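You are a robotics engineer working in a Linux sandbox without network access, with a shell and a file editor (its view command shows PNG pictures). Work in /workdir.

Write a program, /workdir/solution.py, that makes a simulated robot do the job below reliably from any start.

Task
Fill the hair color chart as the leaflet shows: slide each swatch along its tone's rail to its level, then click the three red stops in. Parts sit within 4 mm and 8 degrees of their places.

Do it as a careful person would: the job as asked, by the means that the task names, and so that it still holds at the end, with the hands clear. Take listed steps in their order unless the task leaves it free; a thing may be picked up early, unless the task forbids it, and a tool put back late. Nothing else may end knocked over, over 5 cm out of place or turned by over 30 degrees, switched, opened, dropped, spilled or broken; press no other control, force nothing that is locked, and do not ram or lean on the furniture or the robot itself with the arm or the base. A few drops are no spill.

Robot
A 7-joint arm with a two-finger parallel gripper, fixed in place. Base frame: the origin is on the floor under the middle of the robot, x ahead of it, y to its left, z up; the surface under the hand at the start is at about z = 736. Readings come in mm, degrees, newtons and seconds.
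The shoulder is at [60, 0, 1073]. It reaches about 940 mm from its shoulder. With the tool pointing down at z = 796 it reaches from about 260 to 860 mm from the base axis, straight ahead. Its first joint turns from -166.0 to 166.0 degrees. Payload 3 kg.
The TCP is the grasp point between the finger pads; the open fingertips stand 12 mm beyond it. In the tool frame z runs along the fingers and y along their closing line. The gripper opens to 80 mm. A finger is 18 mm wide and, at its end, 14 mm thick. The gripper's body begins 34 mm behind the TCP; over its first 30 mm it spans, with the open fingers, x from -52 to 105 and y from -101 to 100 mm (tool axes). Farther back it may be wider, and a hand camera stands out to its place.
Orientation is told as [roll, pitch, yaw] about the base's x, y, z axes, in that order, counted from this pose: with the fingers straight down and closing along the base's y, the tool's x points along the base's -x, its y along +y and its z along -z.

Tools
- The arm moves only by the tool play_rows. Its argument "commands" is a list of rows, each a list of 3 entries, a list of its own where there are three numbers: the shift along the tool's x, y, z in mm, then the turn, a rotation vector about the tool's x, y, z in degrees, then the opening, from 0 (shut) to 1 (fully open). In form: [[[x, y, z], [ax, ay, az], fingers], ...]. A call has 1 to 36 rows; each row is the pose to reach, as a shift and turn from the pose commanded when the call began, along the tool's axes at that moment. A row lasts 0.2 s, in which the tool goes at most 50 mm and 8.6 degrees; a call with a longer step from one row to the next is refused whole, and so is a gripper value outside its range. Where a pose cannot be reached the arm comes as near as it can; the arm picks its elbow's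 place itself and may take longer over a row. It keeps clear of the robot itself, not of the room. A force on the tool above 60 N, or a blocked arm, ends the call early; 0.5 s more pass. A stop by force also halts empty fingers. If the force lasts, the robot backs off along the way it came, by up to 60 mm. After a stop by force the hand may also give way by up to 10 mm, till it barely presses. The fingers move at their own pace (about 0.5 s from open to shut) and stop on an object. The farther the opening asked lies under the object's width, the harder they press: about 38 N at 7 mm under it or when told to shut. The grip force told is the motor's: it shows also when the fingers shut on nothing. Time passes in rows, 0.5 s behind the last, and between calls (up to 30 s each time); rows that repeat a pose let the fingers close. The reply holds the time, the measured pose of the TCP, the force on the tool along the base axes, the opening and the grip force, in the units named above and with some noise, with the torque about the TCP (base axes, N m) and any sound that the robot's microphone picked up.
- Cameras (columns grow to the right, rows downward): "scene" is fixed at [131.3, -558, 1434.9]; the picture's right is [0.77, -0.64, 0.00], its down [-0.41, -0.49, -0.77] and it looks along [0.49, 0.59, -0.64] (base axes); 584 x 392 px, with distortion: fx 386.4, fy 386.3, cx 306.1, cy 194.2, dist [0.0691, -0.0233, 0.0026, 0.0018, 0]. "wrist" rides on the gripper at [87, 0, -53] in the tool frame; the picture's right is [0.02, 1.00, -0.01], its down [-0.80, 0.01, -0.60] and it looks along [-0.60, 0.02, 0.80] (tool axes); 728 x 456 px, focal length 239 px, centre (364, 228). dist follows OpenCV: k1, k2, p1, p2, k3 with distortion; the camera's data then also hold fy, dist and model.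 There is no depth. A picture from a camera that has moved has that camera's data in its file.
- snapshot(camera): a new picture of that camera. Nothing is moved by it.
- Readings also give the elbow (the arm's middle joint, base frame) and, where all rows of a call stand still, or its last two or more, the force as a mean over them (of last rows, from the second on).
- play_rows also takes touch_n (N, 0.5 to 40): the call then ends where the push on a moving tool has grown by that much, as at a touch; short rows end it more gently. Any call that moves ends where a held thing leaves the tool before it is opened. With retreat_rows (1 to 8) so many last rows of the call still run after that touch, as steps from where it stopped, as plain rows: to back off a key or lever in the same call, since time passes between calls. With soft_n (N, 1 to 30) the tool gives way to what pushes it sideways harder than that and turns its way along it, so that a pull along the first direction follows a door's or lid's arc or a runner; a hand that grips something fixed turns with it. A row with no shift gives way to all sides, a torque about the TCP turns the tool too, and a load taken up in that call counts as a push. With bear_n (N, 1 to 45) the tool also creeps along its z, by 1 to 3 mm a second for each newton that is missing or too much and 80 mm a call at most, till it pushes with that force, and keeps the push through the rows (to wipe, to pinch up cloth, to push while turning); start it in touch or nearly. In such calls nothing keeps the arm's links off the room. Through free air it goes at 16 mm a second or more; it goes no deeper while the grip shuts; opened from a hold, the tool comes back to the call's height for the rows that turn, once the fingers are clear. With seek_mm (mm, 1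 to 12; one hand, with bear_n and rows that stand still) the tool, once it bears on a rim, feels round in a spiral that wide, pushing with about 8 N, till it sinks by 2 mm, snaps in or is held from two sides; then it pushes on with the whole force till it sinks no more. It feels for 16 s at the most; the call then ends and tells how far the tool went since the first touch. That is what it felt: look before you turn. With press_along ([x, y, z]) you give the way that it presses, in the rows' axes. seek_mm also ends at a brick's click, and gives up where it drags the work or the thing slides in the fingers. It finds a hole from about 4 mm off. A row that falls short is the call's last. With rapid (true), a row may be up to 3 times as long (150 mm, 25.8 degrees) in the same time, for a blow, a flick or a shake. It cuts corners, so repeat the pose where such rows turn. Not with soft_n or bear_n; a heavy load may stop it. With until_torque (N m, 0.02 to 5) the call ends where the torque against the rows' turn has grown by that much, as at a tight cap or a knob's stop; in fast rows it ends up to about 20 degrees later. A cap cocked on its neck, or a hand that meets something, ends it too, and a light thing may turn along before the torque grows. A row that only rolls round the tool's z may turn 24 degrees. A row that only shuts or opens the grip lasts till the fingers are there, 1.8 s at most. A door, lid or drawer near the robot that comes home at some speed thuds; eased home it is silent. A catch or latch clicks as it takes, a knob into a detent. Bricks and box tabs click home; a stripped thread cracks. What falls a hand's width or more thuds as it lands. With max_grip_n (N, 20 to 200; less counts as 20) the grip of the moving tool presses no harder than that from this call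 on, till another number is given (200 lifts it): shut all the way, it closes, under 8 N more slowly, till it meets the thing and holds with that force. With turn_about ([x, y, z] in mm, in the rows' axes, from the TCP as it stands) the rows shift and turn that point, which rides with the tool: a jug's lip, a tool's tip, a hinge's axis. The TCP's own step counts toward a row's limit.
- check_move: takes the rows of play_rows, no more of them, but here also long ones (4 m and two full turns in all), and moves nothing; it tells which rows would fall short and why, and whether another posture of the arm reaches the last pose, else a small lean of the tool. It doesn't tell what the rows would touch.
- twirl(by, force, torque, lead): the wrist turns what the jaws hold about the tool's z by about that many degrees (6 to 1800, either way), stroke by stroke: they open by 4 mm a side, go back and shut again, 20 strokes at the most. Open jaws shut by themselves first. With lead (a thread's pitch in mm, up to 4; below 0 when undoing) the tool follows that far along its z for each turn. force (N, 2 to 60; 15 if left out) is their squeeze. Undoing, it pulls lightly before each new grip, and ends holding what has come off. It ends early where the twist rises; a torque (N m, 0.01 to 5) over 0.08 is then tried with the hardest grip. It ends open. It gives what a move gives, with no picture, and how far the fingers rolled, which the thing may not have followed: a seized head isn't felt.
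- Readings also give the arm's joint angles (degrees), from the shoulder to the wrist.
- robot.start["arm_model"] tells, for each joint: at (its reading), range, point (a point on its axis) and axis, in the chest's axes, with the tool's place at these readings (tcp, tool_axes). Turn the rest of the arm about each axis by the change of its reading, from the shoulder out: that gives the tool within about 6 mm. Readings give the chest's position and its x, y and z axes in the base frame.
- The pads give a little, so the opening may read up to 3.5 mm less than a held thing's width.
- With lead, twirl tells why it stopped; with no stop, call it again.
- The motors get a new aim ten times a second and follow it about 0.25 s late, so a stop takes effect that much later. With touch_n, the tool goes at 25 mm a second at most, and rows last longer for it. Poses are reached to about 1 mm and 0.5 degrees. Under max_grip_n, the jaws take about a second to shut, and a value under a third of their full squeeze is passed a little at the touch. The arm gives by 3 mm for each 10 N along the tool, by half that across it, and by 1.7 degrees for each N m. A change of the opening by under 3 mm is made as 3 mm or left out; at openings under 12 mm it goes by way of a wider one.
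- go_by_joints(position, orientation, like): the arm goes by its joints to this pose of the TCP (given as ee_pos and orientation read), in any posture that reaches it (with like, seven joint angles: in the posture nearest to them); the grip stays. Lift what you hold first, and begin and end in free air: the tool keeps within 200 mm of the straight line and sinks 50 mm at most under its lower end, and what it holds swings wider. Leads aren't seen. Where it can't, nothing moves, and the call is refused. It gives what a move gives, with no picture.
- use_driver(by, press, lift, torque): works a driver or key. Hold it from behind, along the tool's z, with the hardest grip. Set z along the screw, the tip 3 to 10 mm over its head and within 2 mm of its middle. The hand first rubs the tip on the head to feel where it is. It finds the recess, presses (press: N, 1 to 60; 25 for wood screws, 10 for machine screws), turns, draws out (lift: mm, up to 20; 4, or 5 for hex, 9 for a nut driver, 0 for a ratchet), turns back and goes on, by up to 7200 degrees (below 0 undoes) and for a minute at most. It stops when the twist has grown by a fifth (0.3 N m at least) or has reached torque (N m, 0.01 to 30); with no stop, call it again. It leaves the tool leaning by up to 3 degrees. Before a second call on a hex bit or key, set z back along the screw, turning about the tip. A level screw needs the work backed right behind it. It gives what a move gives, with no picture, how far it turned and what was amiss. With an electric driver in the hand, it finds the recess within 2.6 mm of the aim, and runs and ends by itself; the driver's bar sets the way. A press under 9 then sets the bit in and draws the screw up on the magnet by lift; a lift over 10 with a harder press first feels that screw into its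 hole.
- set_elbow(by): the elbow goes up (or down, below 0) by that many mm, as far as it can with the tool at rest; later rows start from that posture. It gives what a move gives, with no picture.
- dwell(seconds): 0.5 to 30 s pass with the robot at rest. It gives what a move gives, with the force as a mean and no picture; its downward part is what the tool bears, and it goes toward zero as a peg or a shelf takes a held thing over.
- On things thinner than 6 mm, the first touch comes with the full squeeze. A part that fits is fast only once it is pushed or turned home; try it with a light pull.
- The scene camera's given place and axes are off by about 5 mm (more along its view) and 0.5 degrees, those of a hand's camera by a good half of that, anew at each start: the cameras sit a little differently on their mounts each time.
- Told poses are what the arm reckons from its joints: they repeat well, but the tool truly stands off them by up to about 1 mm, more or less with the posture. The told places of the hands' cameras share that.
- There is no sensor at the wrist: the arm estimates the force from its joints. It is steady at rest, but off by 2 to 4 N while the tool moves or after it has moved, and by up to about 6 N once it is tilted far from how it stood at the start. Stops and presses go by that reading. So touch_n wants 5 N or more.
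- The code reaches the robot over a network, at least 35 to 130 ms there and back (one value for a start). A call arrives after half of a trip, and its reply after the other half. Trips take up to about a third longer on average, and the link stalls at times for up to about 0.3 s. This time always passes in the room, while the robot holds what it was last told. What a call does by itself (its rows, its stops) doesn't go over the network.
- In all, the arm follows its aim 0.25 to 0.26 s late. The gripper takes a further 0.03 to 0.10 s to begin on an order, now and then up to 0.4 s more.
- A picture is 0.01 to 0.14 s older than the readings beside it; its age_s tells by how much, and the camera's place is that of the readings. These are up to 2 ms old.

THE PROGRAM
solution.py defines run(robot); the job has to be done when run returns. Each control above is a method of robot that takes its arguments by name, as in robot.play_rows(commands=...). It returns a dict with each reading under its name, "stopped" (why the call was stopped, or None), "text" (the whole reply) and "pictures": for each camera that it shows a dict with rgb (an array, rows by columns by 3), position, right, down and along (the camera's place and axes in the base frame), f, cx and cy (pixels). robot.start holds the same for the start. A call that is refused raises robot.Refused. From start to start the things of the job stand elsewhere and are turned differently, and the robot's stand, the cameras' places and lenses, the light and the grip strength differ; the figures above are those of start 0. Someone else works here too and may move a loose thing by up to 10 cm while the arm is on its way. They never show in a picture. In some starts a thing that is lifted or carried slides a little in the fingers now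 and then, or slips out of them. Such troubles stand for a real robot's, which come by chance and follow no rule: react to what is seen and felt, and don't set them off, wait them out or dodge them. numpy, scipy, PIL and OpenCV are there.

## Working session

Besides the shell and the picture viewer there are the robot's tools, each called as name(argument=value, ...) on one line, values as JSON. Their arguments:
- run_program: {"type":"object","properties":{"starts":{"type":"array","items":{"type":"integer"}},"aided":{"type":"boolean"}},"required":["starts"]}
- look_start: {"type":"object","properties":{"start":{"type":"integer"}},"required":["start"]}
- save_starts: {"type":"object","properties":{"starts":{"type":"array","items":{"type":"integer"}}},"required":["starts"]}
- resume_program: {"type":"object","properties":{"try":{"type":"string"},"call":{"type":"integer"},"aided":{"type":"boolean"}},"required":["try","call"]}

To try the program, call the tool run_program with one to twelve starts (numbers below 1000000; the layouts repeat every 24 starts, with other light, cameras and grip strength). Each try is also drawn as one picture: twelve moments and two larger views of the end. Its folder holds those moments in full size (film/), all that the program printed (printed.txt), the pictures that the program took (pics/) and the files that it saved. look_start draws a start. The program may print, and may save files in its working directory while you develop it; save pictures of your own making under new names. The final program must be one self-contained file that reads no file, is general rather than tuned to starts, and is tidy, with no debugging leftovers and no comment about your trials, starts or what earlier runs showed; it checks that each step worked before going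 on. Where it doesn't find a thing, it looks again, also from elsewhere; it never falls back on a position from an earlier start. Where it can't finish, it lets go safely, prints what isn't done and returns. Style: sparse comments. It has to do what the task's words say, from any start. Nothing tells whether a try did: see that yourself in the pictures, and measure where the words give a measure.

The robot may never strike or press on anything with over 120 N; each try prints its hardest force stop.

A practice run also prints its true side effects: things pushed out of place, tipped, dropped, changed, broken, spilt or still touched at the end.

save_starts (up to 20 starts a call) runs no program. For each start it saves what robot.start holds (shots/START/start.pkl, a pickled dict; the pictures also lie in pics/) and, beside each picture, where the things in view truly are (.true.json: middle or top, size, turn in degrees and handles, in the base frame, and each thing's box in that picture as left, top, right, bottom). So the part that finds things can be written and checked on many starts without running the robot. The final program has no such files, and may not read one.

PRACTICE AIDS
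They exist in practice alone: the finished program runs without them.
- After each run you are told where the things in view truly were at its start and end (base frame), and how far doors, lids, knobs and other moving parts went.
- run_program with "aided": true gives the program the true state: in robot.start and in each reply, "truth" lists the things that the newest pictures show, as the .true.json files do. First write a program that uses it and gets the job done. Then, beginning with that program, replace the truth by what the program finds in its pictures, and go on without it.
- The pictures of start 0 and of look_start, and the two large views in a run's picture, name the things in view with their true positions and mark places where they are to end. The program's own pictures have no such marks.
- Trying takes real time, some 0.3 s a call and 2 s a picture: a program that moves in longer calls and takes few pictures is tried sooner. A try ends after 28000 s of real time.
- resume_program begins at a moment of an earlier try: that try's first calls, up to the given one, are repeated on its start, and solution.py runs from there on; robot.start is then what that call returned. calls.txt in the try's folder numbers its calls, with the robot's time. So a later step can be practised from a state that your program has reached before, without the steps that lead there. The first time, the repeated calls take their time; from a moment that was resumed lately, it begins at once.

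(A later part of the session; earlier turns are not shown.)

View /workdir/v/a.png

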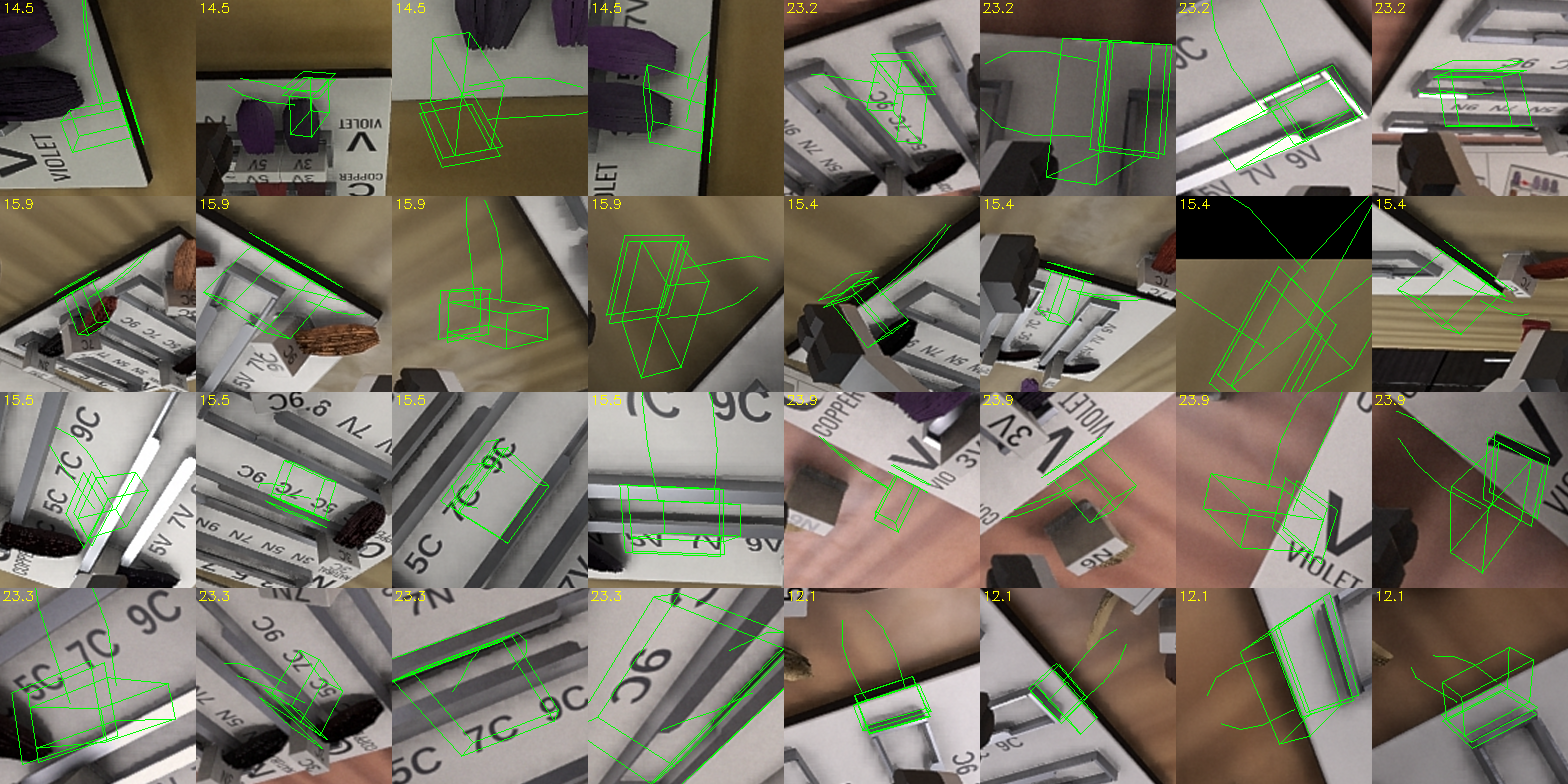

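```bash
cd /workdir && wc -l src/*.py && cat build.sh && cat src/10_base.py src/20_view.py src/30_arm.py
```

```text
  161 src/10_base.py
   64 src/20_view.py
  139 src/30_arm.py
  209 src/40_board.py
  130 src/50_parts.py
  153 src/55_fallen.py
  246 src/60_bench.py
  204 src/70_job.py
   42 src/collect.py
   41 src/collect2.py
   58 src/debug.py
   33 src/motion0.py
 1480 total
#!/bin/bash
# ./build.sh [final]
cd /workdir
cat src/[0-9]*.py > lib.py
if [ "$1" = final ]; then cp lib.py solution.py; else cat lib.py src/debug.py $1 > solution.py; fi
python -c "import solution"
"""Fills the hair color chart: twelve swatches slid along their rails, then three stops clicked in.

Lengths are in mm and angles in degrees. The sizes of the chart and its parts are nominal:
they are multiplied by a scale that is measured on the board.
"""
import copy
import itertools
from contextlib import suppress
from dataclasses import dataclass
from functools import lru_cache

import cv2
import numpy as np
from scipy import ndimage
from scipy.optimize import least_squares, minimize
from scipy.spatial.transform import Rotation

UP = np.array([0.0, 0.0, 1.0])
TABLE_GUESS = 740.0

LEVELS, TONES = "3579", "NCV"
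LABELS = [level + tone for level in LEVELS for tone in TONES]
STOP = "stop"

# Board frame: origin in the middle of the printed face, x along the rails toward their pockets.
BOARD_HALF, BOARD_THICKNESS = (114.5, 129.5), 12.0
RAIL_Y = {"N": 85.0, "C": 12.0, "V": -61.0}
LEVEL_X = {"3": -52.0, "5": -20.0, "7": 12.0, "9": 44.0}
POCKET_X = 77.4

# Part frame: origin in the middle of the top face, x along it, a swatch's hair toward -y.
# Boxes are given by two opposite corners; the first box is the one that is gripped.
PART_HEIGHT = 26.0
SWATCH_BOXES = np.array([[[-15.8, -6.5, -22], [15.8, 6.5, 0]],
                         [[-15.8, -11, -26], [15.8, 11, -22]],
                         [[-12, -54, -23], [12, -6.5, -13.5]]])
STOP_BOXES = np.array([[[-12.0, -6, -18], [12, 6, 0]],
                       [[-16, -11, -26], [16, 11, -18]]])
HAIR_SIDE = ((10, -6.5, -14.5), (12, -25, -15.5), (11.5, -40, -18), (7, -53, -21))

# Outlines of the printed characters, 100 units high, around their middles.
GLYPHS = {
    "3": "-8,50 -15,48 -23,43 -29,36 -33,25 -15,23 -12,30 -4,35 5,35 11,31 13,24 12,16 6,10 -9,9 "
         "-9,-6 3,-6 11,-10 15,-15 15,-26 7,-33 -3,-34 -12,-29 -16,-21 -35,-23 -30,-37 -20,-46 "
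         "-8,-50 9,-50 25,-42 33,-30 35,-20 31,-9 25,-3 13,2 22,6 28,12 32,21 31,30 27,40 16,48 9,50",
    "5": "-29,50 -32,-6 -14,-5 -6,1 4,1 13,-5 15,-12 15,-23 12,-29 4,-34 -8,-33 -13,-29 -17,-22 "
         "-35,-24 -29,-38 -24,-43 -13,-48 -4,-50 6,-49 17,-46 26,-40 33,-28 35,-11 32,-1 25,9 13,15 "
         "-2,16 -14,11 -12,35 29,35 29,50",
    "7": "-34,50 -34,34 15,34 -4,4 -13,-16 -17,-29 -19,-50 1,-50 2,-31 6,-18 16,6 34,34 34,50",
    "9": "-7,50 -22,45 -29,36 -33,27 -33,8 -28,-3 -22,-9 -15,-13 2,-13 16,-5 13,-22 7,-31 -1,-34 "
         "-9,-33 -15,-25 -32,-27 -27,-39 -18,-47 -6,-50 4,-49 18,-43 28,-29 33,-12 34,2 33,16 28,34 "
         "19,44 9,49 | -3,35 7,33 13,22 13,9 8,3 3,0 -4,0 -12,5 -15,14 -15,22 -13,28 -8,34",
    "N": "-43,50 -43,-50 -24,-50 -25,26 19,-50 43,-50 43,50 24,50 25,-26 -19,50",
    "C": "-13,48 -30,40 -41,25 -46,4 -43,-20 -34,-36 -19,-46 -3,-50 9,-50 21,-47 36,-38 46,-23 29,-16 "
         "23,-26 14,-33 -1,-34 -12,-31 -18,-26 -23,-16 -26,-4 -26,6 -20,23 -15,29 -5,34 9,34 22,27 "
         "28,18 45,23 36,38 21,47 6,50",
    "V": "47,50 26,50 0,-32 -26,50 -47,50 -10,-50 10,-50",
}


class Trouble(Exception):
    """A step did not work out."""


def turn(vector):
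    return Rotation.from_rotvec(np.asarray(vector, float), degrees=True).as_matrix()


def rotvec(matrix):
    return Rotation.from_matrix(matrix).as_rotvec(degrees=True)


def yawed(yaw):
    c, s = np.cos(np.radians(yaw)), np.sin(np.radians(yaw))
    return np.array([[c, -s, 0], [s, c, 0], [0, 0, 1.0]])


def heading(vector):
    return np.degrees(np.arctan2(vector[1], vector[0]))


def wrap(degrees, middle=0.0):
    return (degrees - middle + 180) % 360 - 180 + middle


def norm(vector):
    return np.linalg.norm(vector, axis=-1)


def unit(vector):
    return vector / np.maximum(norm(vector), 1e-9)[..., None]


def angle(a, b):
    return np.degrees(np.arccos(np.clip((unit(a) * unit(b)).sum(-1), -1, 1)))


def corners(box):
    return np.array(list(itertools.product(*np.transpose(box))), float)


def lattice(box, step):
    """Points all over a box's surface."""
    low, high = np.array(box, float)
    ticks = [np.linspace(a, b, int(np.ceil((b - a) / step)) + 1) for a, b in zip(low, high)]
    points = np.stack(np.meshgrid(*ticks), -1).reshape(-1, 3)
    return points[((points == low) | (points == high)).any(1)]


def box_distance(points, box):
    """Distance of points from a box, negative inside it."""
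    out = np.maximum(box[0] - points, points - box[1])
    return norm(np.maximum(out, 0)) + np.minimum(out.max(-1), 0)


def raster(half_x, half_y, pitch):
    """Points of the xy plane, laid out as the pixels of a picture seen from above."""
    nx, ny = int(round(half_x / pitch)), int(round(half_y / pitch))
    x, y = np.meshgrid(np.arange(-nx, nx + 1), np.arange(ny, -ny - 1, -1))
    return np.stack([x, y, 0 * x], -1) * float(pitch)


def standardized(values):
    return unit(values - values.mean(-1, keepdims=True))


def blur(image, sigma):
    return cv2.GaussianBlur(image, (0, 0), sigma)


@dataclass
class Frame:
    p: np.ndarray
    R: np.ndarray

    def __call__(self, points):
        return np.asarray(points, float) @ self.R.T + self.p

    def __matmul__(self, other):
        return Frame(self(other.p), self.R @ other.R)

    def inverse(self):
        return Frame(-self.p @ self.R, self.R.T)

    def local(self, points):
        return (points - self.p) @ self.R

    def shifted(self, by):
        return Frame(self.p + by, self.R)

    def at_height(self, z):
        return self.shifted(UP * (z - self.p[2]))

    def nudged(self, shift, by=(0, 0, 0)):
        return self @ Frame(np.asarray(shift, float), turn(by))

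    @property
    def yaw(self):
        return heading(self.R[:, 0])


def finger_boxes(opening):
    """Pads and flared upper parts of the fingers, in the tool frame."""
    y = opening / 2
    one = [[[-9, y, -7], [9, y + 14, 12]], [[-10, y + 8, -36], [10, y + 28, -9]]]
    return one + [[[a[0], -b[1], a[2]], [b[0], -a[1], b[2]]] for a, b in one]


class View:
    """A picture with the camera that took it."""

    def __init__(self, picture):
        self.rgb = np.asarray(picture["rgb"], np.float32)
        self.gray = self.rgb.mean(2)
        u, _, vt = np.linalg.svd(np.array([picture[axis] for axis in ("right", "down", "along")]).T)
        self.camera = Frame(np.array(picture["position"], float), u @ vt)
        self.focal = np.array([picture["f"], picture.get("fy", picture["f"])])
        self.centre = np.array([picture["cx"], picture["cy"]]) - 0.5
        self.distortion = picture.get("dist")
        self.clear = np.ones(self.gray.shape, np.float32)

    def corrected(self, fix):
        view = copy.copy(self)
        view.camera = self.camera.nudged(fix[:3], fix[3:])
        return view

    def project(self, points):
        local = self.camera.local(points)
        xy = local[..., :2] / np.maximum(local[..., 2:], 1.0)
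        if self.distortion is not None:
            r2 = np.minimum((xy ** 2).sum(-1, keepdims=True), 1.5)
            xy = xy * (1 + self.distortion[0] * r2 + self.distortion[1] * r2 ** 2)
        return np.clip(xy * self.focal + self.centre, -9999, 9999)

    def rays(self, pixels):
        xy = (np.asarray(pixels) - self.centre) / self.focal
        return unit(np.concatenate([xy, np.ones_like(xy[..., :1])], -1) @ self.camera.R.T)

    def on_level(self, pixels, z):
        rays = self.rays(pixels)
        return self.camera.p + rays * (z - self.camera.p[2]) / np.minimum(rays[..., 2:], -1e-3)

    def sample(self, image, points):
        pixels = self.project(points).astype(np.float32)
        if pixels.ndim == 2:
            return cv2.remap(image, pixels[None], None, cv2.INTER_LINEAR)[0]
        return cv2.remap(image, pixels, None, cv2.INTER_LINEAR)

    def shows(self, points):
        return self.sample(self.clear, np.reshape(points, (-1, 3))).min() > 0.99

    def pixel_size(self, point):
        """The side of a pixel on a level surface at this point."""
        pixels = self.project(point + np.array([[0, 0, 0], [1, 0, 0], [0, 1, 0]]))
        return 1 / np.sqrt(abs(np.linalg.det(pixels[1:] - pixels[0])) + 1e-4)

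    def paint(self, image, points, value):
        hull = cv2.convexHull(np.round(self.project(points)).astype(np.int32))
        cv2.fillConvexPoly(image, hull, value)

    def hide_hand(self, tool, opening):
        for box in finger_boxes(opening) + [[[-22, -100, -60], [22, 100, -35]]]:
            self.paint(self.clear, tool(corners(np.array(box) + [[-2], [2]])), 0)


FINGERS_DOWN = np.diag([-1.0, 1.0, -1.0])
HAND_POINTS = np.vstack([lattice(box, 12) for box in (
    [[-22, -100, -60], [22, 100, -34]], [[-32, -103, -105], [32, 103, -60]],
    [[-52, -30, -105], [-22, 30, -45]], [[72, -20, -90], [118, 20, -42]],
    [[-60, -60, -250], [60, 60, -105]])])


def upright(p, yaw):
    return Frame(np.array(p, float), yawed(yaw) @ FINGERS_DOWN)


def lean_of(tool):
    """The turn that takes straight-down fingers to those of this pose."""
    axis = np.cross(-UP, tool.R[:, 2])
    return unit(axis) * np.degrees(np.arctan2(norm(axis), -tool.R[2, 2]))


class Arm:
    """Moves the tool to poses in the base frame and takes pictures with the hand's camera."""

    def __init__(self, robot):
        self.robot = robot
        self.reading = robot.start
        self.aim = self.tool
        self.opening = self.width
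        self.sounds = []
        self.camera_fix = np.zeros(6)
        self.mount = self.tool.inverse() @ View(robot.start["pictures"]["wrist"]).camera
        self.shoulder = np.array(robot.start["chest position"]) + [60, 0, 0]

    @property
    def tool(self):
        tilt = Rotation.from_euler("xyz", self.reading["orientation"], degrees=True).as_matrix()
        return Frame(np.array(self.reading["ee_pos"], float), tilt @ FINGERS_DOWN)

    @property
    def width(self):
        return self.reading["gripper_width"]

    @property
    def force(self):
        return np.array(self.reading["ft_force"])

    def azimuth(self, p):
        return heading(p - self.shoulder)

    def radius(self, p):
        return norm((p - self.shoulder)[..., :2])

    def polar(self, radius, azimuth, z):
        return self.shoulder * [1, 1, 0] + yawed(azimuth) @ [radius, 0, z]

    def posture(self, tool):
        """The distance from shoulder to wrist and the last joint's angle at this pose, roughly."""
        along = tool.R[:, 2]
        out = tool.p - self.shoulder
        out = unit(out - along * (out @ along))
        stretch = norm(tool.p - 207 * along - 88 * out - self.shoulder)
        return stretch, wrap(-heading([-out @ tool.R[:, 0], -out @ tool.R[:, 1]]), -45)

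    def reaches(self, tool, stretch_limit=714):
        stretch, roll = self.posture(tool)
        return 225 < stretch < stretch_limit and -200 < roll < 110

    def path(self, start, goal, step):
        """Poses along a straight way that rounds the base and keeps the wrist within its turn."""
        leans = [lean_of(pose) for pose in (start, goal)]
        spins = [wrap(heading(-turn(-lean) @ pose.R[:, 0]) - self.azimuth(pose.p), 45)
                 + self.azimuth(pose.p) for lean, pose in zip(leans, (start, goal))]
        nearest = min(self.radius(start.p), self.radius(goal.p), 400)

        def between(t):
            p = start.p + t * (goal.p - start.p)
            p = self.polar(max(self.radius(p), nearest), self.azimuth(p), p[2])
            lean = turn(leans[0] + t * (leans[1] - leans[0]))
            return Frame(p, lean @ yawed(spins[0] + t * (spins[1] - spins[0])) @ FINGERS_DOWN)

        fine = [between(t) for t in np.linspace(0, 1, 11)]
        pace = max(max(norm(b.p - a.p) / step, norm(rotvec(a.R.T @ b.R)) / 7.5)
                   for a, b in zip(fine, fine[1:]))
        count = max(1, int(np.ceil(10 * pace - 1e-6)))
        return [between((k + 1) / count) for k in range(count)]

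    def play(self, poses, **options):
        """Runs through the poses; False if the arm stopped early."""
        for first in range(0, len(poses), 36):
            batch = poses[first:first + 36]
            rows = [[self.aim.local(pose.p).tolist(), rotvec(self.aim.R.T @ pose.R).tolist(),
                     float(np.clip(self.opening / 80, 0, 1))] for pose in batch]
            self.reading = self.robot.play_rows(commands=rows, **options)
            if self.reading.get("heard"):
                self.sounds.append(str(self.reading["heard"]))
            if self.reading["stopped"]:
                self.aim = self.tool
                return False
            self.aim = batch[-1]
        return True

    def move(self, goal, step=40, **options):
        return self.play(self.path(self.aim, goal, step), **options)

    def fly(self, goals, step=40):
        """A move through free air, after which the aim is squared with the readings."""
        stops = [self.aim] + list(goals)
        poses = [pose for a, b in zip(stops, stops[1:]) for pose in self.path(a, b, step)]
        if not self.play(poses + poses[-1:]):
            raise Trouble("the arm was stopped on its way")
        twist = rotvec(self.aim.R.T @ self.tool.R)
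        arrived = norm(self.tool.p - self.aim.p) < 4 and norm(twist) < 2
        self.aim = Frame(self.tool.p, self.aim.R @ turn(twist * (0.25 if arrived else 1)))
        return arrived

    def feel(self, goal, force=7, step=5):
        """A straight move that ends at a touch; True if it met nothing."""
        start = self.aim
        arrived = self.move(goal, step, touch_n=force)
        if not arrived:
            way = unit(goal.p - start.p)
            self.aim = Frame(start.p + way * ((self.tool.p - start.p) @ way), goal.R)
        return arrived

    def grip(self, opening):
        self.opening = opening
        self.play([self.aim] * 5)

    def look(self):
        view = View(self.robot.snapshot(camera="wrist")["pictures"]["wrist"])
        tool = view.camera @ self.mount.inverse()
        view = view.corrected(self.camera_fix)
        view.hide_hand(tool, self.width)
        return view

    def viewpoint(self, target, yaw, distance, pitch=0.0, off_axis=15.0):
        """The tool's pose from which the camera sees the target clear of the fingers."""
        tool = Frame(np.zeros(3), yawed(yaw) @ turn([0, pitch, 0]) @ FINGERS_DOWN)
        sight = (tool @ self.mount).nudged([0, 0, 0], [off_axis, 0, 0])
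        return tool.shifted(target - sight([0, 0, distance]))
```

```bash
cd /workdir && cat src/55_fallen.py src/60_bench.py
```

```text
def box_edges(kind):
    """The edges of a part's two rigid boxes, each by its ends."""
    return np.array([(a, b) for box in boxes_of(kind, 1.0)[:2] for a, b in itertools.combinations(corners(box), 2)
                     if np.count_nonzero(a - b) == 1 and norm(a - b) > 5])


@lru_cache(maxsize=None)
def wire_model(kind, step):
    """Points on a part's edges and strands, their directions, and from which sides each is seen."""
    lines = list(box_edges(kind))
    if kind != STOP:
        for side in (-1, 1):
            strand = np.array(HAIR_SIDE) * [side, 1, 1]
            lines += zip(strand, strand[1:])
    samples = [(a + (b - a) * (k + 0.5) / count, unit(b - a))
               for a, b in lines for count in [max(1, round(norm(b - a) / step))] for k in range(count)]
    points, directions = np.moveaxis(np.float32(samples), 1, 0)
    sides = unit(np.indices((13, 13, 13)).reshape(3, -1).T - 6.01)
    seen = np.ones((len(sides), len(points)), bool)
    for box in boxes_of(kind, 1.0):
        box = box + [[0.4], [-0.4]]
        reach = (box[:, None, None] - points) / sides[:, None]
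        enter, leave = reach.min(0).max(-1), reach.max(0).min(-1)
        seen &= (enter > leave) | (enter < 0)
    return points, directions, seen


class EdgeView:
    """How strongly a picture shows an edge, by place, direction and slack."""

    def __init__(self, view, weight):
        self.view = view
        gy, gx = np.gradient(blur(np.log(view.rgb + 25), 0.7), axis=(0, 1))
        xx, xy, yy = [blur((a * b).mean(2), 0.8) for a, b in ((gx, gx), (gx, gy), (gy, gy))]
        across = [np.sqrt(abs(xx * np.sin(a) ** 2 - xy * np.sin(2 * a) + yy * np.cos(a) ** 2))
                  for a in np.radians(np.arange(0, 180, 15, dtype=np.float32))]
        maps = []
        for k in range(12):
            ridge = across[k] - np.maximum(2 * across[k - 6], 1.15 * blur(across[k], 2.5))
            strength = np.maximum(ridge - 0.003, 0)
            sharp = strength / (cv2.dilate(strength, np.ones((3, 3))) + 0.005) * weight * view.clear
            maps.append([sharp] + [blur(cv2.dilate(sharp, np.ones((size, size))), size / 3) for size in (3, 5)])
        self.maps = np.moveaxis(np.float32(maps), 1, 0)

    def support(self, points, directions, slack):
        pixels = self.view.project(points)
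        dx, dy = np.moveaxis(self.view.project(points + directions) - pixels, -1, 0)
        way = np.round(np.arctan2(dy, dx) * 12 / np.pi).astype(int) % 12
        inside = np.clip(pixels, 0, np.array(self.maps.shape[:1:-1]) - 1)
        column, row = np.moveaxis(np.round(inside).astype(int), -1, 0)
        return self.maps[slack, way, row, column] * (inside == pixels).all(-1)


def space_lines(edge_views, around, reach, lengths):
    """Straight edges of about these lengths that the pictures agree on, above the point `around`."""
    heights = around[2] + np.arange(0, 72, 1.5)
    found = []
    for edge_view in edge_views:
        view = edge_view.view
        lines = [cv2.createLineSegmentDetector(0, 0.8, 0.6, 1.0).detect(np.uint8(16 * np.sqrt(channel)))[0]
                 for channel in (view.rgb[..., 0], view.rgb[..., 1])]
        for ends in np.vstack([np.zeros((0, 1, 4))] + [some for some in lines if some is not None]).reshape(-1, 2, 2):
            a, b = [view.on_level(end, heights[:, None]) for end in ends]
            if norm(ends[1] - ends[0]) < 10 or norm((a - around)[:, :2]).min() > reach:
                continue
            a, b = np.broadcast_arrays(a[:, None], b)
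            fits = (abs(norm(b - a)[..., None] + 1.5 - lengths).min(-1) < 3) & (norm((a - around)[..., :2]) < reach)
            if fits.any():
                a, b = a[fits, None], b[fits, None]
                points = a + (b - a) * np.linspace(0.1, 0.9, 5)[:, None]
                support = sum(other.support(points, unit(b - a), 0).mean(1) for other in edge_views)
                best = support.argmax()
                found.append((support[best] * norm(b - a)[best, 0] ** 0.3, a[best, 0], b[best, 0]))
    distinct = []
    for _, a, b in sorted(found, key=lambda line: -line[0]):
        if all(norm(a + b - c - d) > 5 for c, d in distinct):
            distinct.append((a, b))
            yield a, b


def shortest_turn(a, b):
    """The rotation vector that takes one direction to another."""
    return unit(np.cross(a, b + np.array([1e-6, 2e-6, 3e-6]))) * angle(a, b)


def poses_on_line(a, b, edges):
    """Places and turns of a part that put one of its edges on the line from a to b."""
    spins = turn(np.arange(0, 360, 15)[:, None] * unit(b - a))
    for start, end in np.vstack([edges, edges[:, ::-1]]):
        if abs(norm(b - a) + 1.5 - norm(end - start)) < 3.5:
            turns = spins @ turn(shortest_turn(end - start, b - a))
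            yield (a + b) / 2 - turns @ (start + end) / 2, turns


def unexplained_edges(view, kind, scale, white, known):
    """The edges in a picture that may belong to a part of this kind other than the known ones."""
    weight = np.ones_like(view.gray)
    for part in known:
        for ends in view.project(part.frame(box_edges(part.kind) * scale)):
            cv2.polylines(weight, [np.round(ends).astype(np.int32)], False, 0.2, 3)
    if kind == STOP:
        weight *= cv2.dilate(redness(view, white), np.ones((5, 5)))
    return EdgeView(view, weight)


def fit_fallen(edge_views, kind, scale, around, reach, room):
    """Finds a part in any posture by its edges; `room` gives the distance of points from other things."""
    edges, boxes = box_edges(kind) * scale, boxes_of(kind, scale)[:2]
    middle = boxes[0].mean(0)
    hull = np.vstack([middle, *map(corners, boxes)])

    def rate(places, turns, step, slack):
        points, directions, seen = wire_model(kind, step)
        flipped = turns.transpose(0, 2, 1)
        points, directions = points * scale @ flipped + places[:, None], directions @ flipped
        total = count = 0
        for edge_view in edge_views:
            side = unit(np.einsum("ni,nij->nj", edge_view.view.camera.p - places, turns) - middle)
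            shown = seen[np.round(6 * side + 6).astype(int) @ [169, 13, 1]]
            total += (edge_view.support(points, directions, slack) * shown).sum(1)
            count += shown.sum(1)
        return total / count

    def best_free(places, turns, scores, keep):
        gaps = room((hull @ turns.transpose(0, 2, 1) + places[:, None]).reshape(-1, 3)).reshape(-1, len(hull))
        free = np.flatnonzero((gaps.min(1) > -5) & (gaps[:, 0] > 4))
        best = free[np.argsort(-scores[free])[:keep]]
        return places[best], turns[best]

    lines = (line for line in space_lines(edge_views, around, reach, np.unique(norm(edges[:, 1] - edges[:, 0])))
             if room(np.mean(line, 0)[None])[0] > 3)
    poses = [pose for line in itertools.islice(lines, 60) for pose in poses_on_line(*line, edges)]
    if not poses:
        return None
    places, turns = map(np.concatenate, zip(*poses))
    places, turns = best_free(places, turns, np.zeros(len(places)), None)
    scores = rate(places, turns, 8, 2)
    random = np.random.default_rng(0)
    for keep, step, slack, spread in ((400, 8, 2, 1.5), (120, 8, 2, 1), (60, 6, 1, 0.7), (25, 4, 0, 0.4), (6, 2, 0, 0.2)):
        places, turns = best_free(places, turns, scores, keep)
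        if not len(places):
            return None
        scores = rate(places, turns, step, slack)
        for _ in range(min(100, 8000 // keep)):
            new_turns = turn(random.normal(0, 3 * spread, places.shape)) @ turns
            new_places = places + (turns - new_turns) @ middle + random.normal(0, spread, places.shape)
            new_scores = rate(new_places, new_turns, step, slack)
            better = new_scores > scores
            places[better], turns[better], scores[better] = new_places[better], new_turns[better], new_scores[better]
    best = scores.argmax()
    return Part(kind, Frame(places[best], turns[best]), scores[best])


@dataclass
class Grasp:
    """A way to hold a part: the tool's pose in the part's frame and the part's width there."""
    hold: Frame
    width: float
    opening: float
    cost: float = 0.0


def grasp_at(site, floor, width, yaw, tilt=0.0, room=15.0, cost=0.0):
    """The grasp at a site of a standing part whose fingertips reach down to the floor height."""
    tips = 12 * np.cos(np.radians(tilt)) + 9 * abs(np.sin(np.radians(tilt)))
    hold = Frame(np.array([*site, floor + tips]), yawed(yaw) @ turn([0, tilt, 0]) @ FINGERS_DOWN)
    return Grasp(hold, width, width + room, cost)


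def fitting_grasps(kind, scale):
    """Upright grasps across a part's thin side, with which it can be put into a rail."""
    floor = -18 * scale + 3 if kind == STOP else -13.5 * scale + 2.5
    return [grasp_at((0, 0), floor, 12.3 * scale, yaw, room=room) for room in (15, 7) for yaw in (180, 0)]


def moving_grasps(kind, scale):
    """All grasps with which a standing part can be taken elsewhere, the plainest first."""
    thin_floor, wide_floor, length = (-15, -15, 24) if kind == STOP else (-11, -19, 31.5)
    sites = [((x, 0), thin_floor, 12.3, 0, 2 * abs(x)) for x in (0, -7, 7)]
    sites.append(((0, 0), wide_floor, length, 90, 5))
    if kind != STOP:
        sites.append(((0, -27), -23.5, 24, 90, 70))
    grasps = [grasp_at(np.multiply(site, scale), floor * scale, width * scale, yaw + side + skew, tilt,
                       room + abs(skew) / 2, cost + abs(tilt) + 1.5 * abs(skew) + 2 * (15 - room))
              for site, floor, width, yaw, cost in sites for side in (0, 180) for room in (15, 7)
              for skew in (0, -10, 10, -20, 20) for tilt in (0, -12, 12, -22, 22, 32, 42, 50)]
    return sorted(grasps, key=lambda grasp: grasp.cost)


@lru_cache(maxsize=None)
def finger_points(opening):
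    return np.vstack([lattice(box, 5) for box in finger_boxes(opening)])


class Bench:
    """What is known about the things on the table, and how the hand gets about and looks among them."""

    def __init__(self, arm):
        self.arm = arm
        self.loose, self.fitted = [], []
        self.leaflet = None

    @property
    def table(self):
        return self.board.p[2] - BOARD_THICKNESS * self.scale

    @property
    def top(self):
        return self.table + PART_HEIGHT * self.scale

    def seat(self, x, tone):
        """The frame of a part that stands in a rail."""
        return self.board.nudged(np.array([x, RAIL_Y[tone], PART_HEIGHT]) * self.scale)

    def board_guesses(self):
        arm = self.arm
        middle = np.array([560, 220, TABLE_GUESS + BOARD_THICKNESS])
        yield spot_board(View(arm.robot.start["pictures"]["scene"]), middle, 420)[1].p
        for azimuth in (0, 25, 50, -25, 75):
            yield arm.polar(600, azimuth, middle[2])

    def measure_board(self):
        arm = self.arm
        for guess in self.board_guesses():
            arm.fly([arm.viewpoint(guess, arm.azimuth(guess), 290, 15)])
            views = [arm.look()]
            score, board, scale = spot_board(views[0], guess, 200)
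            if score < 0.7:
                continue
            azimuth = arm.azimuth(board.p)
            for yaw, distance, pitch in ((0, 190, 35), (-70, 190, 5), (0, 210, -22), (70, 190, 5), (140, 200, 0)):
                while pitch > 0 and not arm.reaches(arm.viewpoint(board.p, azimuth + yaw, distance, pitch), 690):
                    pitch -= 3
                arm.fly([arm.viewpoint(board.p, azimuth + yaw, distance, pitch)])
                views.append(arm.look())
            with suppress(Trouble):
                arm.camera_fix, self.board, self.scale = calibrate(views, board, scale)
                self.white = paper_white(views[0].corrected(arm.camera_fix), self.board, self.scale)
                return
        raise Trouble("the chart's board is not found")

    def measure_leaflet(self):
        arm, azimuth = self.arm, self.arm.azimuth(self.board.p)
        views = []
        for radius, spread in ((620, 14), (560, 8), (600, 22)):
            for side, height in ((spread, 170), (0, 290), (-spread, 170)):
                place = arm.polar(radius, azimuth + side, self.table + height)
                arm.fly([Frame(place, yawed(azimuth) @ turn([0, -25, 0]) @ FINGERS_DOWN)])
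                views.append(arm.look())
            with suppress(Trouble):
                self.leaflet = find_leaflet(views, self.board, self.table)
                return
        raise Trouble("the leaflet's stand is not found")

    def board_distance(self, points):
        box = np.array([[*np.negative(BOARD_HALF), -BOARD_THICKNESS], [*BOARD_HALF, 7]]) * self.scale
        return box_distance(self.board.local(points), box)

    def gap(self, points, ignored=None):
        """The least distance of the points from the things on the table."""
        gaps = [self.leaflet.distance(points).min()]
        low = points[points[:, 2] < self.top + 45]
        if len(low):
            gaps.append(self.board_distance(low).min())
            gaps += [box_distance(part.frame.local(low), box).min() for part in self.loose + self.fitted
                     if part is not ignored for box in boxes_of(part.kind, self.scale)]
        return min(gaps)

    def admits(self, tool, opening, margin, ignored=None):
        """Whether the hand can be at this pose; the fingers need a quarter of the margin."""
        if not self.arm.reaches(tool):
            return False
        hand, fingers = tool(HAND_POINTS), tool(finger_points(round(opening)))
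        return (hand[:, 2].min() > self.table + margin and fingers[:, 2].min() > self.table + 1.5
                and self.gap(fingers, ignored) > margin / 4 and self.gap(hand) > margin)

    def travel(self, goal):
        """Goes to a pose over the things on the table, drawing back from the leaflet if need be."""
        arm = self.arm
        ends = [pose.at_height(max(pose.p[2], self.top + 56)) for pose in (arm.aim, goal)]
        ways = []
        for back in (0, 60, 130, 220, 400):
            inner = [Frame(arm.polar(max(arm.radius(end.p) - back, min(arm.radius(end.p), 430)),
                                     arm.azimuth(end.p), end.p[2]), end.R) for end in ends]
            way = [ends[0], *(inner if back else []), ends[1]]
            poses = [pose for a, b in zip(way, way[1:]) for pose in arm.path(a, b, 20)]
            room = [min(self.leaflet.distance(pose(HAND_POINTS)).min(), 725 - arm.posture(pose)[0], 25)
                    for pose in ends + poses]
            ways.append((min(room), way))
            if min(room) > min(room[:2]) - 1:
                break
        return arm.fly(max(ways, key=lambda way: way[0])[1] + [goal])

    def views_of(self, target, like, distance=125, slant=18, apart=25):
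        """Pictures of a point from ever other sides, beginning with the hand turned as in `like`."""
        arm = self.arm
        yaw = heading(like.R[:, 1]) - 90
        poses = [arm.viewpoint(target, yaw + spin, distance, pitch, off_axis) for spin in range(0, 360, 30)
                 for pitch in (0, -20, 20, 40) for off_axis in (20, 0)]

        def sight(pose):
            return unit((pose @ arm.mount).p - target)

        def cost(pose):
            roll = abs(arm.posture(pose)[1] - arm.posture(like)[1])
            return roll / 2 + norm(lean_of(pose)) + 2 * abs(angle(sight(pose), UP) - slant)

        used = []
        for pose in sorted(poses, key=cost):
            if (all(angle(sight(pose), other) > apart for other in used) and arm.reaches(pose, 705)
                    and self.admits(pose, arm.width, 15)):
                used.append(sight(pose))
                self.travel(pose)
                yield arm.look()

    def board_is_in_place(self, view):
        places, pixels = find_marks(view, self.board, self.scale, 4)
        misses = norm(view.project(self.board(places * self.scale)) - pixels)
        return len(misses) >= 2 and np.median(misses) < 2

    def follow_board(self):
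        """Finds the board anew, in case it was moved."""
        for view in itertools.islice(self.views_of(self.board.p, self.arm.aim, 220), 4):
            for search in (False, True):
                guess = spot_board(view, self.board.p, 130, [self.scale])[1] if search else self.board
                places, pixels = find_marks(view, guess, self.scale, 8)
                if len(places) < 4:
                    continue
                fit = least_squares(lambda x: (view.project(slid(guess, x)(places * self.scale)) - pixels).ravel(),
                                    np.zeros(3), loss="soft_l1", f_scale=0.5)
                if np.median(abs(fit.fun)) < 1:
                    moved = slid(guess, fit.x) @ self.board.inverse()
                    self.board = moved @ self.board
                    for part in self.fitted:
                        part.frame = moved @ part.frame
                    return
        raise Trouble("the board is not found again")

    def on_table(self, points):
        points = points - UP * (points[:, 2:] - self.table)
        return (self.board_distance(points) > 3) & (self.leaflet.distance(points) > 3)

    def note(self, found):
        """Enters a part in the list of loose ones, in place of what was thought to be there."""
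        def same(part):
            return (norm(part.frame.p - found.frame.p) < 18
                    or part.kind == found.kind != STOP and found.score > 0.89)

        self.loose = [part for part in self.loose if not same(part)] + [found]

    def take_stock(self, views):
        parts = [part for view in views
                 for part in spot_parts(view, self.top, self.scale, self.white, self.on_table)]
        for part in sorted(parts, key=lambda part: part.score):
            self.note(part)

    def survey(self, spin=0, height=150):
        """Looks over the whole table."""
        arm, views = self.arm, []
        arm.opening = 80
        for radius, sides in ((720, (-36, -12, 12, 36)), (560, (45, 15, -15, -45)), (400, (-40, 0, 40))):
            for azimuth in arm.azimuth(self.board.p) + np.array(sides):
                poses = (upright(arm.polar(radius - back, azimuth, self.table + height), azimuth + spin)
                         for back in range(0, 200, 20))
                for pose in itertools.islice((pose for pose in poses if self.admits(pose, 80, 25)), 1):
                    self.travel(pose)
                    views.append(arm.look())
        self.take_stock(views)

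    def recognize(self, view, kind, guess, slack=5):
        """The standing part near this frame, if there clearly is one."""
        if kind == STOP:
            part = fit_stop(view, redness(view, self.white), guess, self.scale)
            return part if part.score > 0.93 else None
        part = read_swatch(view, guess, self.scale, slack=slack)
        return part if part.score > 0.86 else None

    def examine(self, part, like):
        """Takes a close look at a part on the list; gives what is found there now."""
        for view in itertools.islice(self.views_of(part.frame.p, like), 3):
            found = self.recognize(view, part.kind, part.frame)
            if found:
                self.note(found)
                return found
        self.loose.remove(part)
        return None

    def look_around(self, place):
        self.arm.opening = 80
        self.take_stock(itertools.islice(self.views_of(place, self.arm.aim, 210), 2))

    def is_bare(self, view, frame):
        """Whether the table shows nothing but its grain around this place."""
        points = frame.at_height(self.table)(raster(40, 55, 1.0) - [0, 15, 0])
        seen = np.log(view.sample(view.rgb, points) + 20)
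        shown = cv2.erode(view.sample(view.clear, points), np.ones((15, 15))) > 0.99
        return shown.mean() > 0.7 and abs(blur(seen, 1.2) - blur(seen, 4))[shown].max() < 0.15
```

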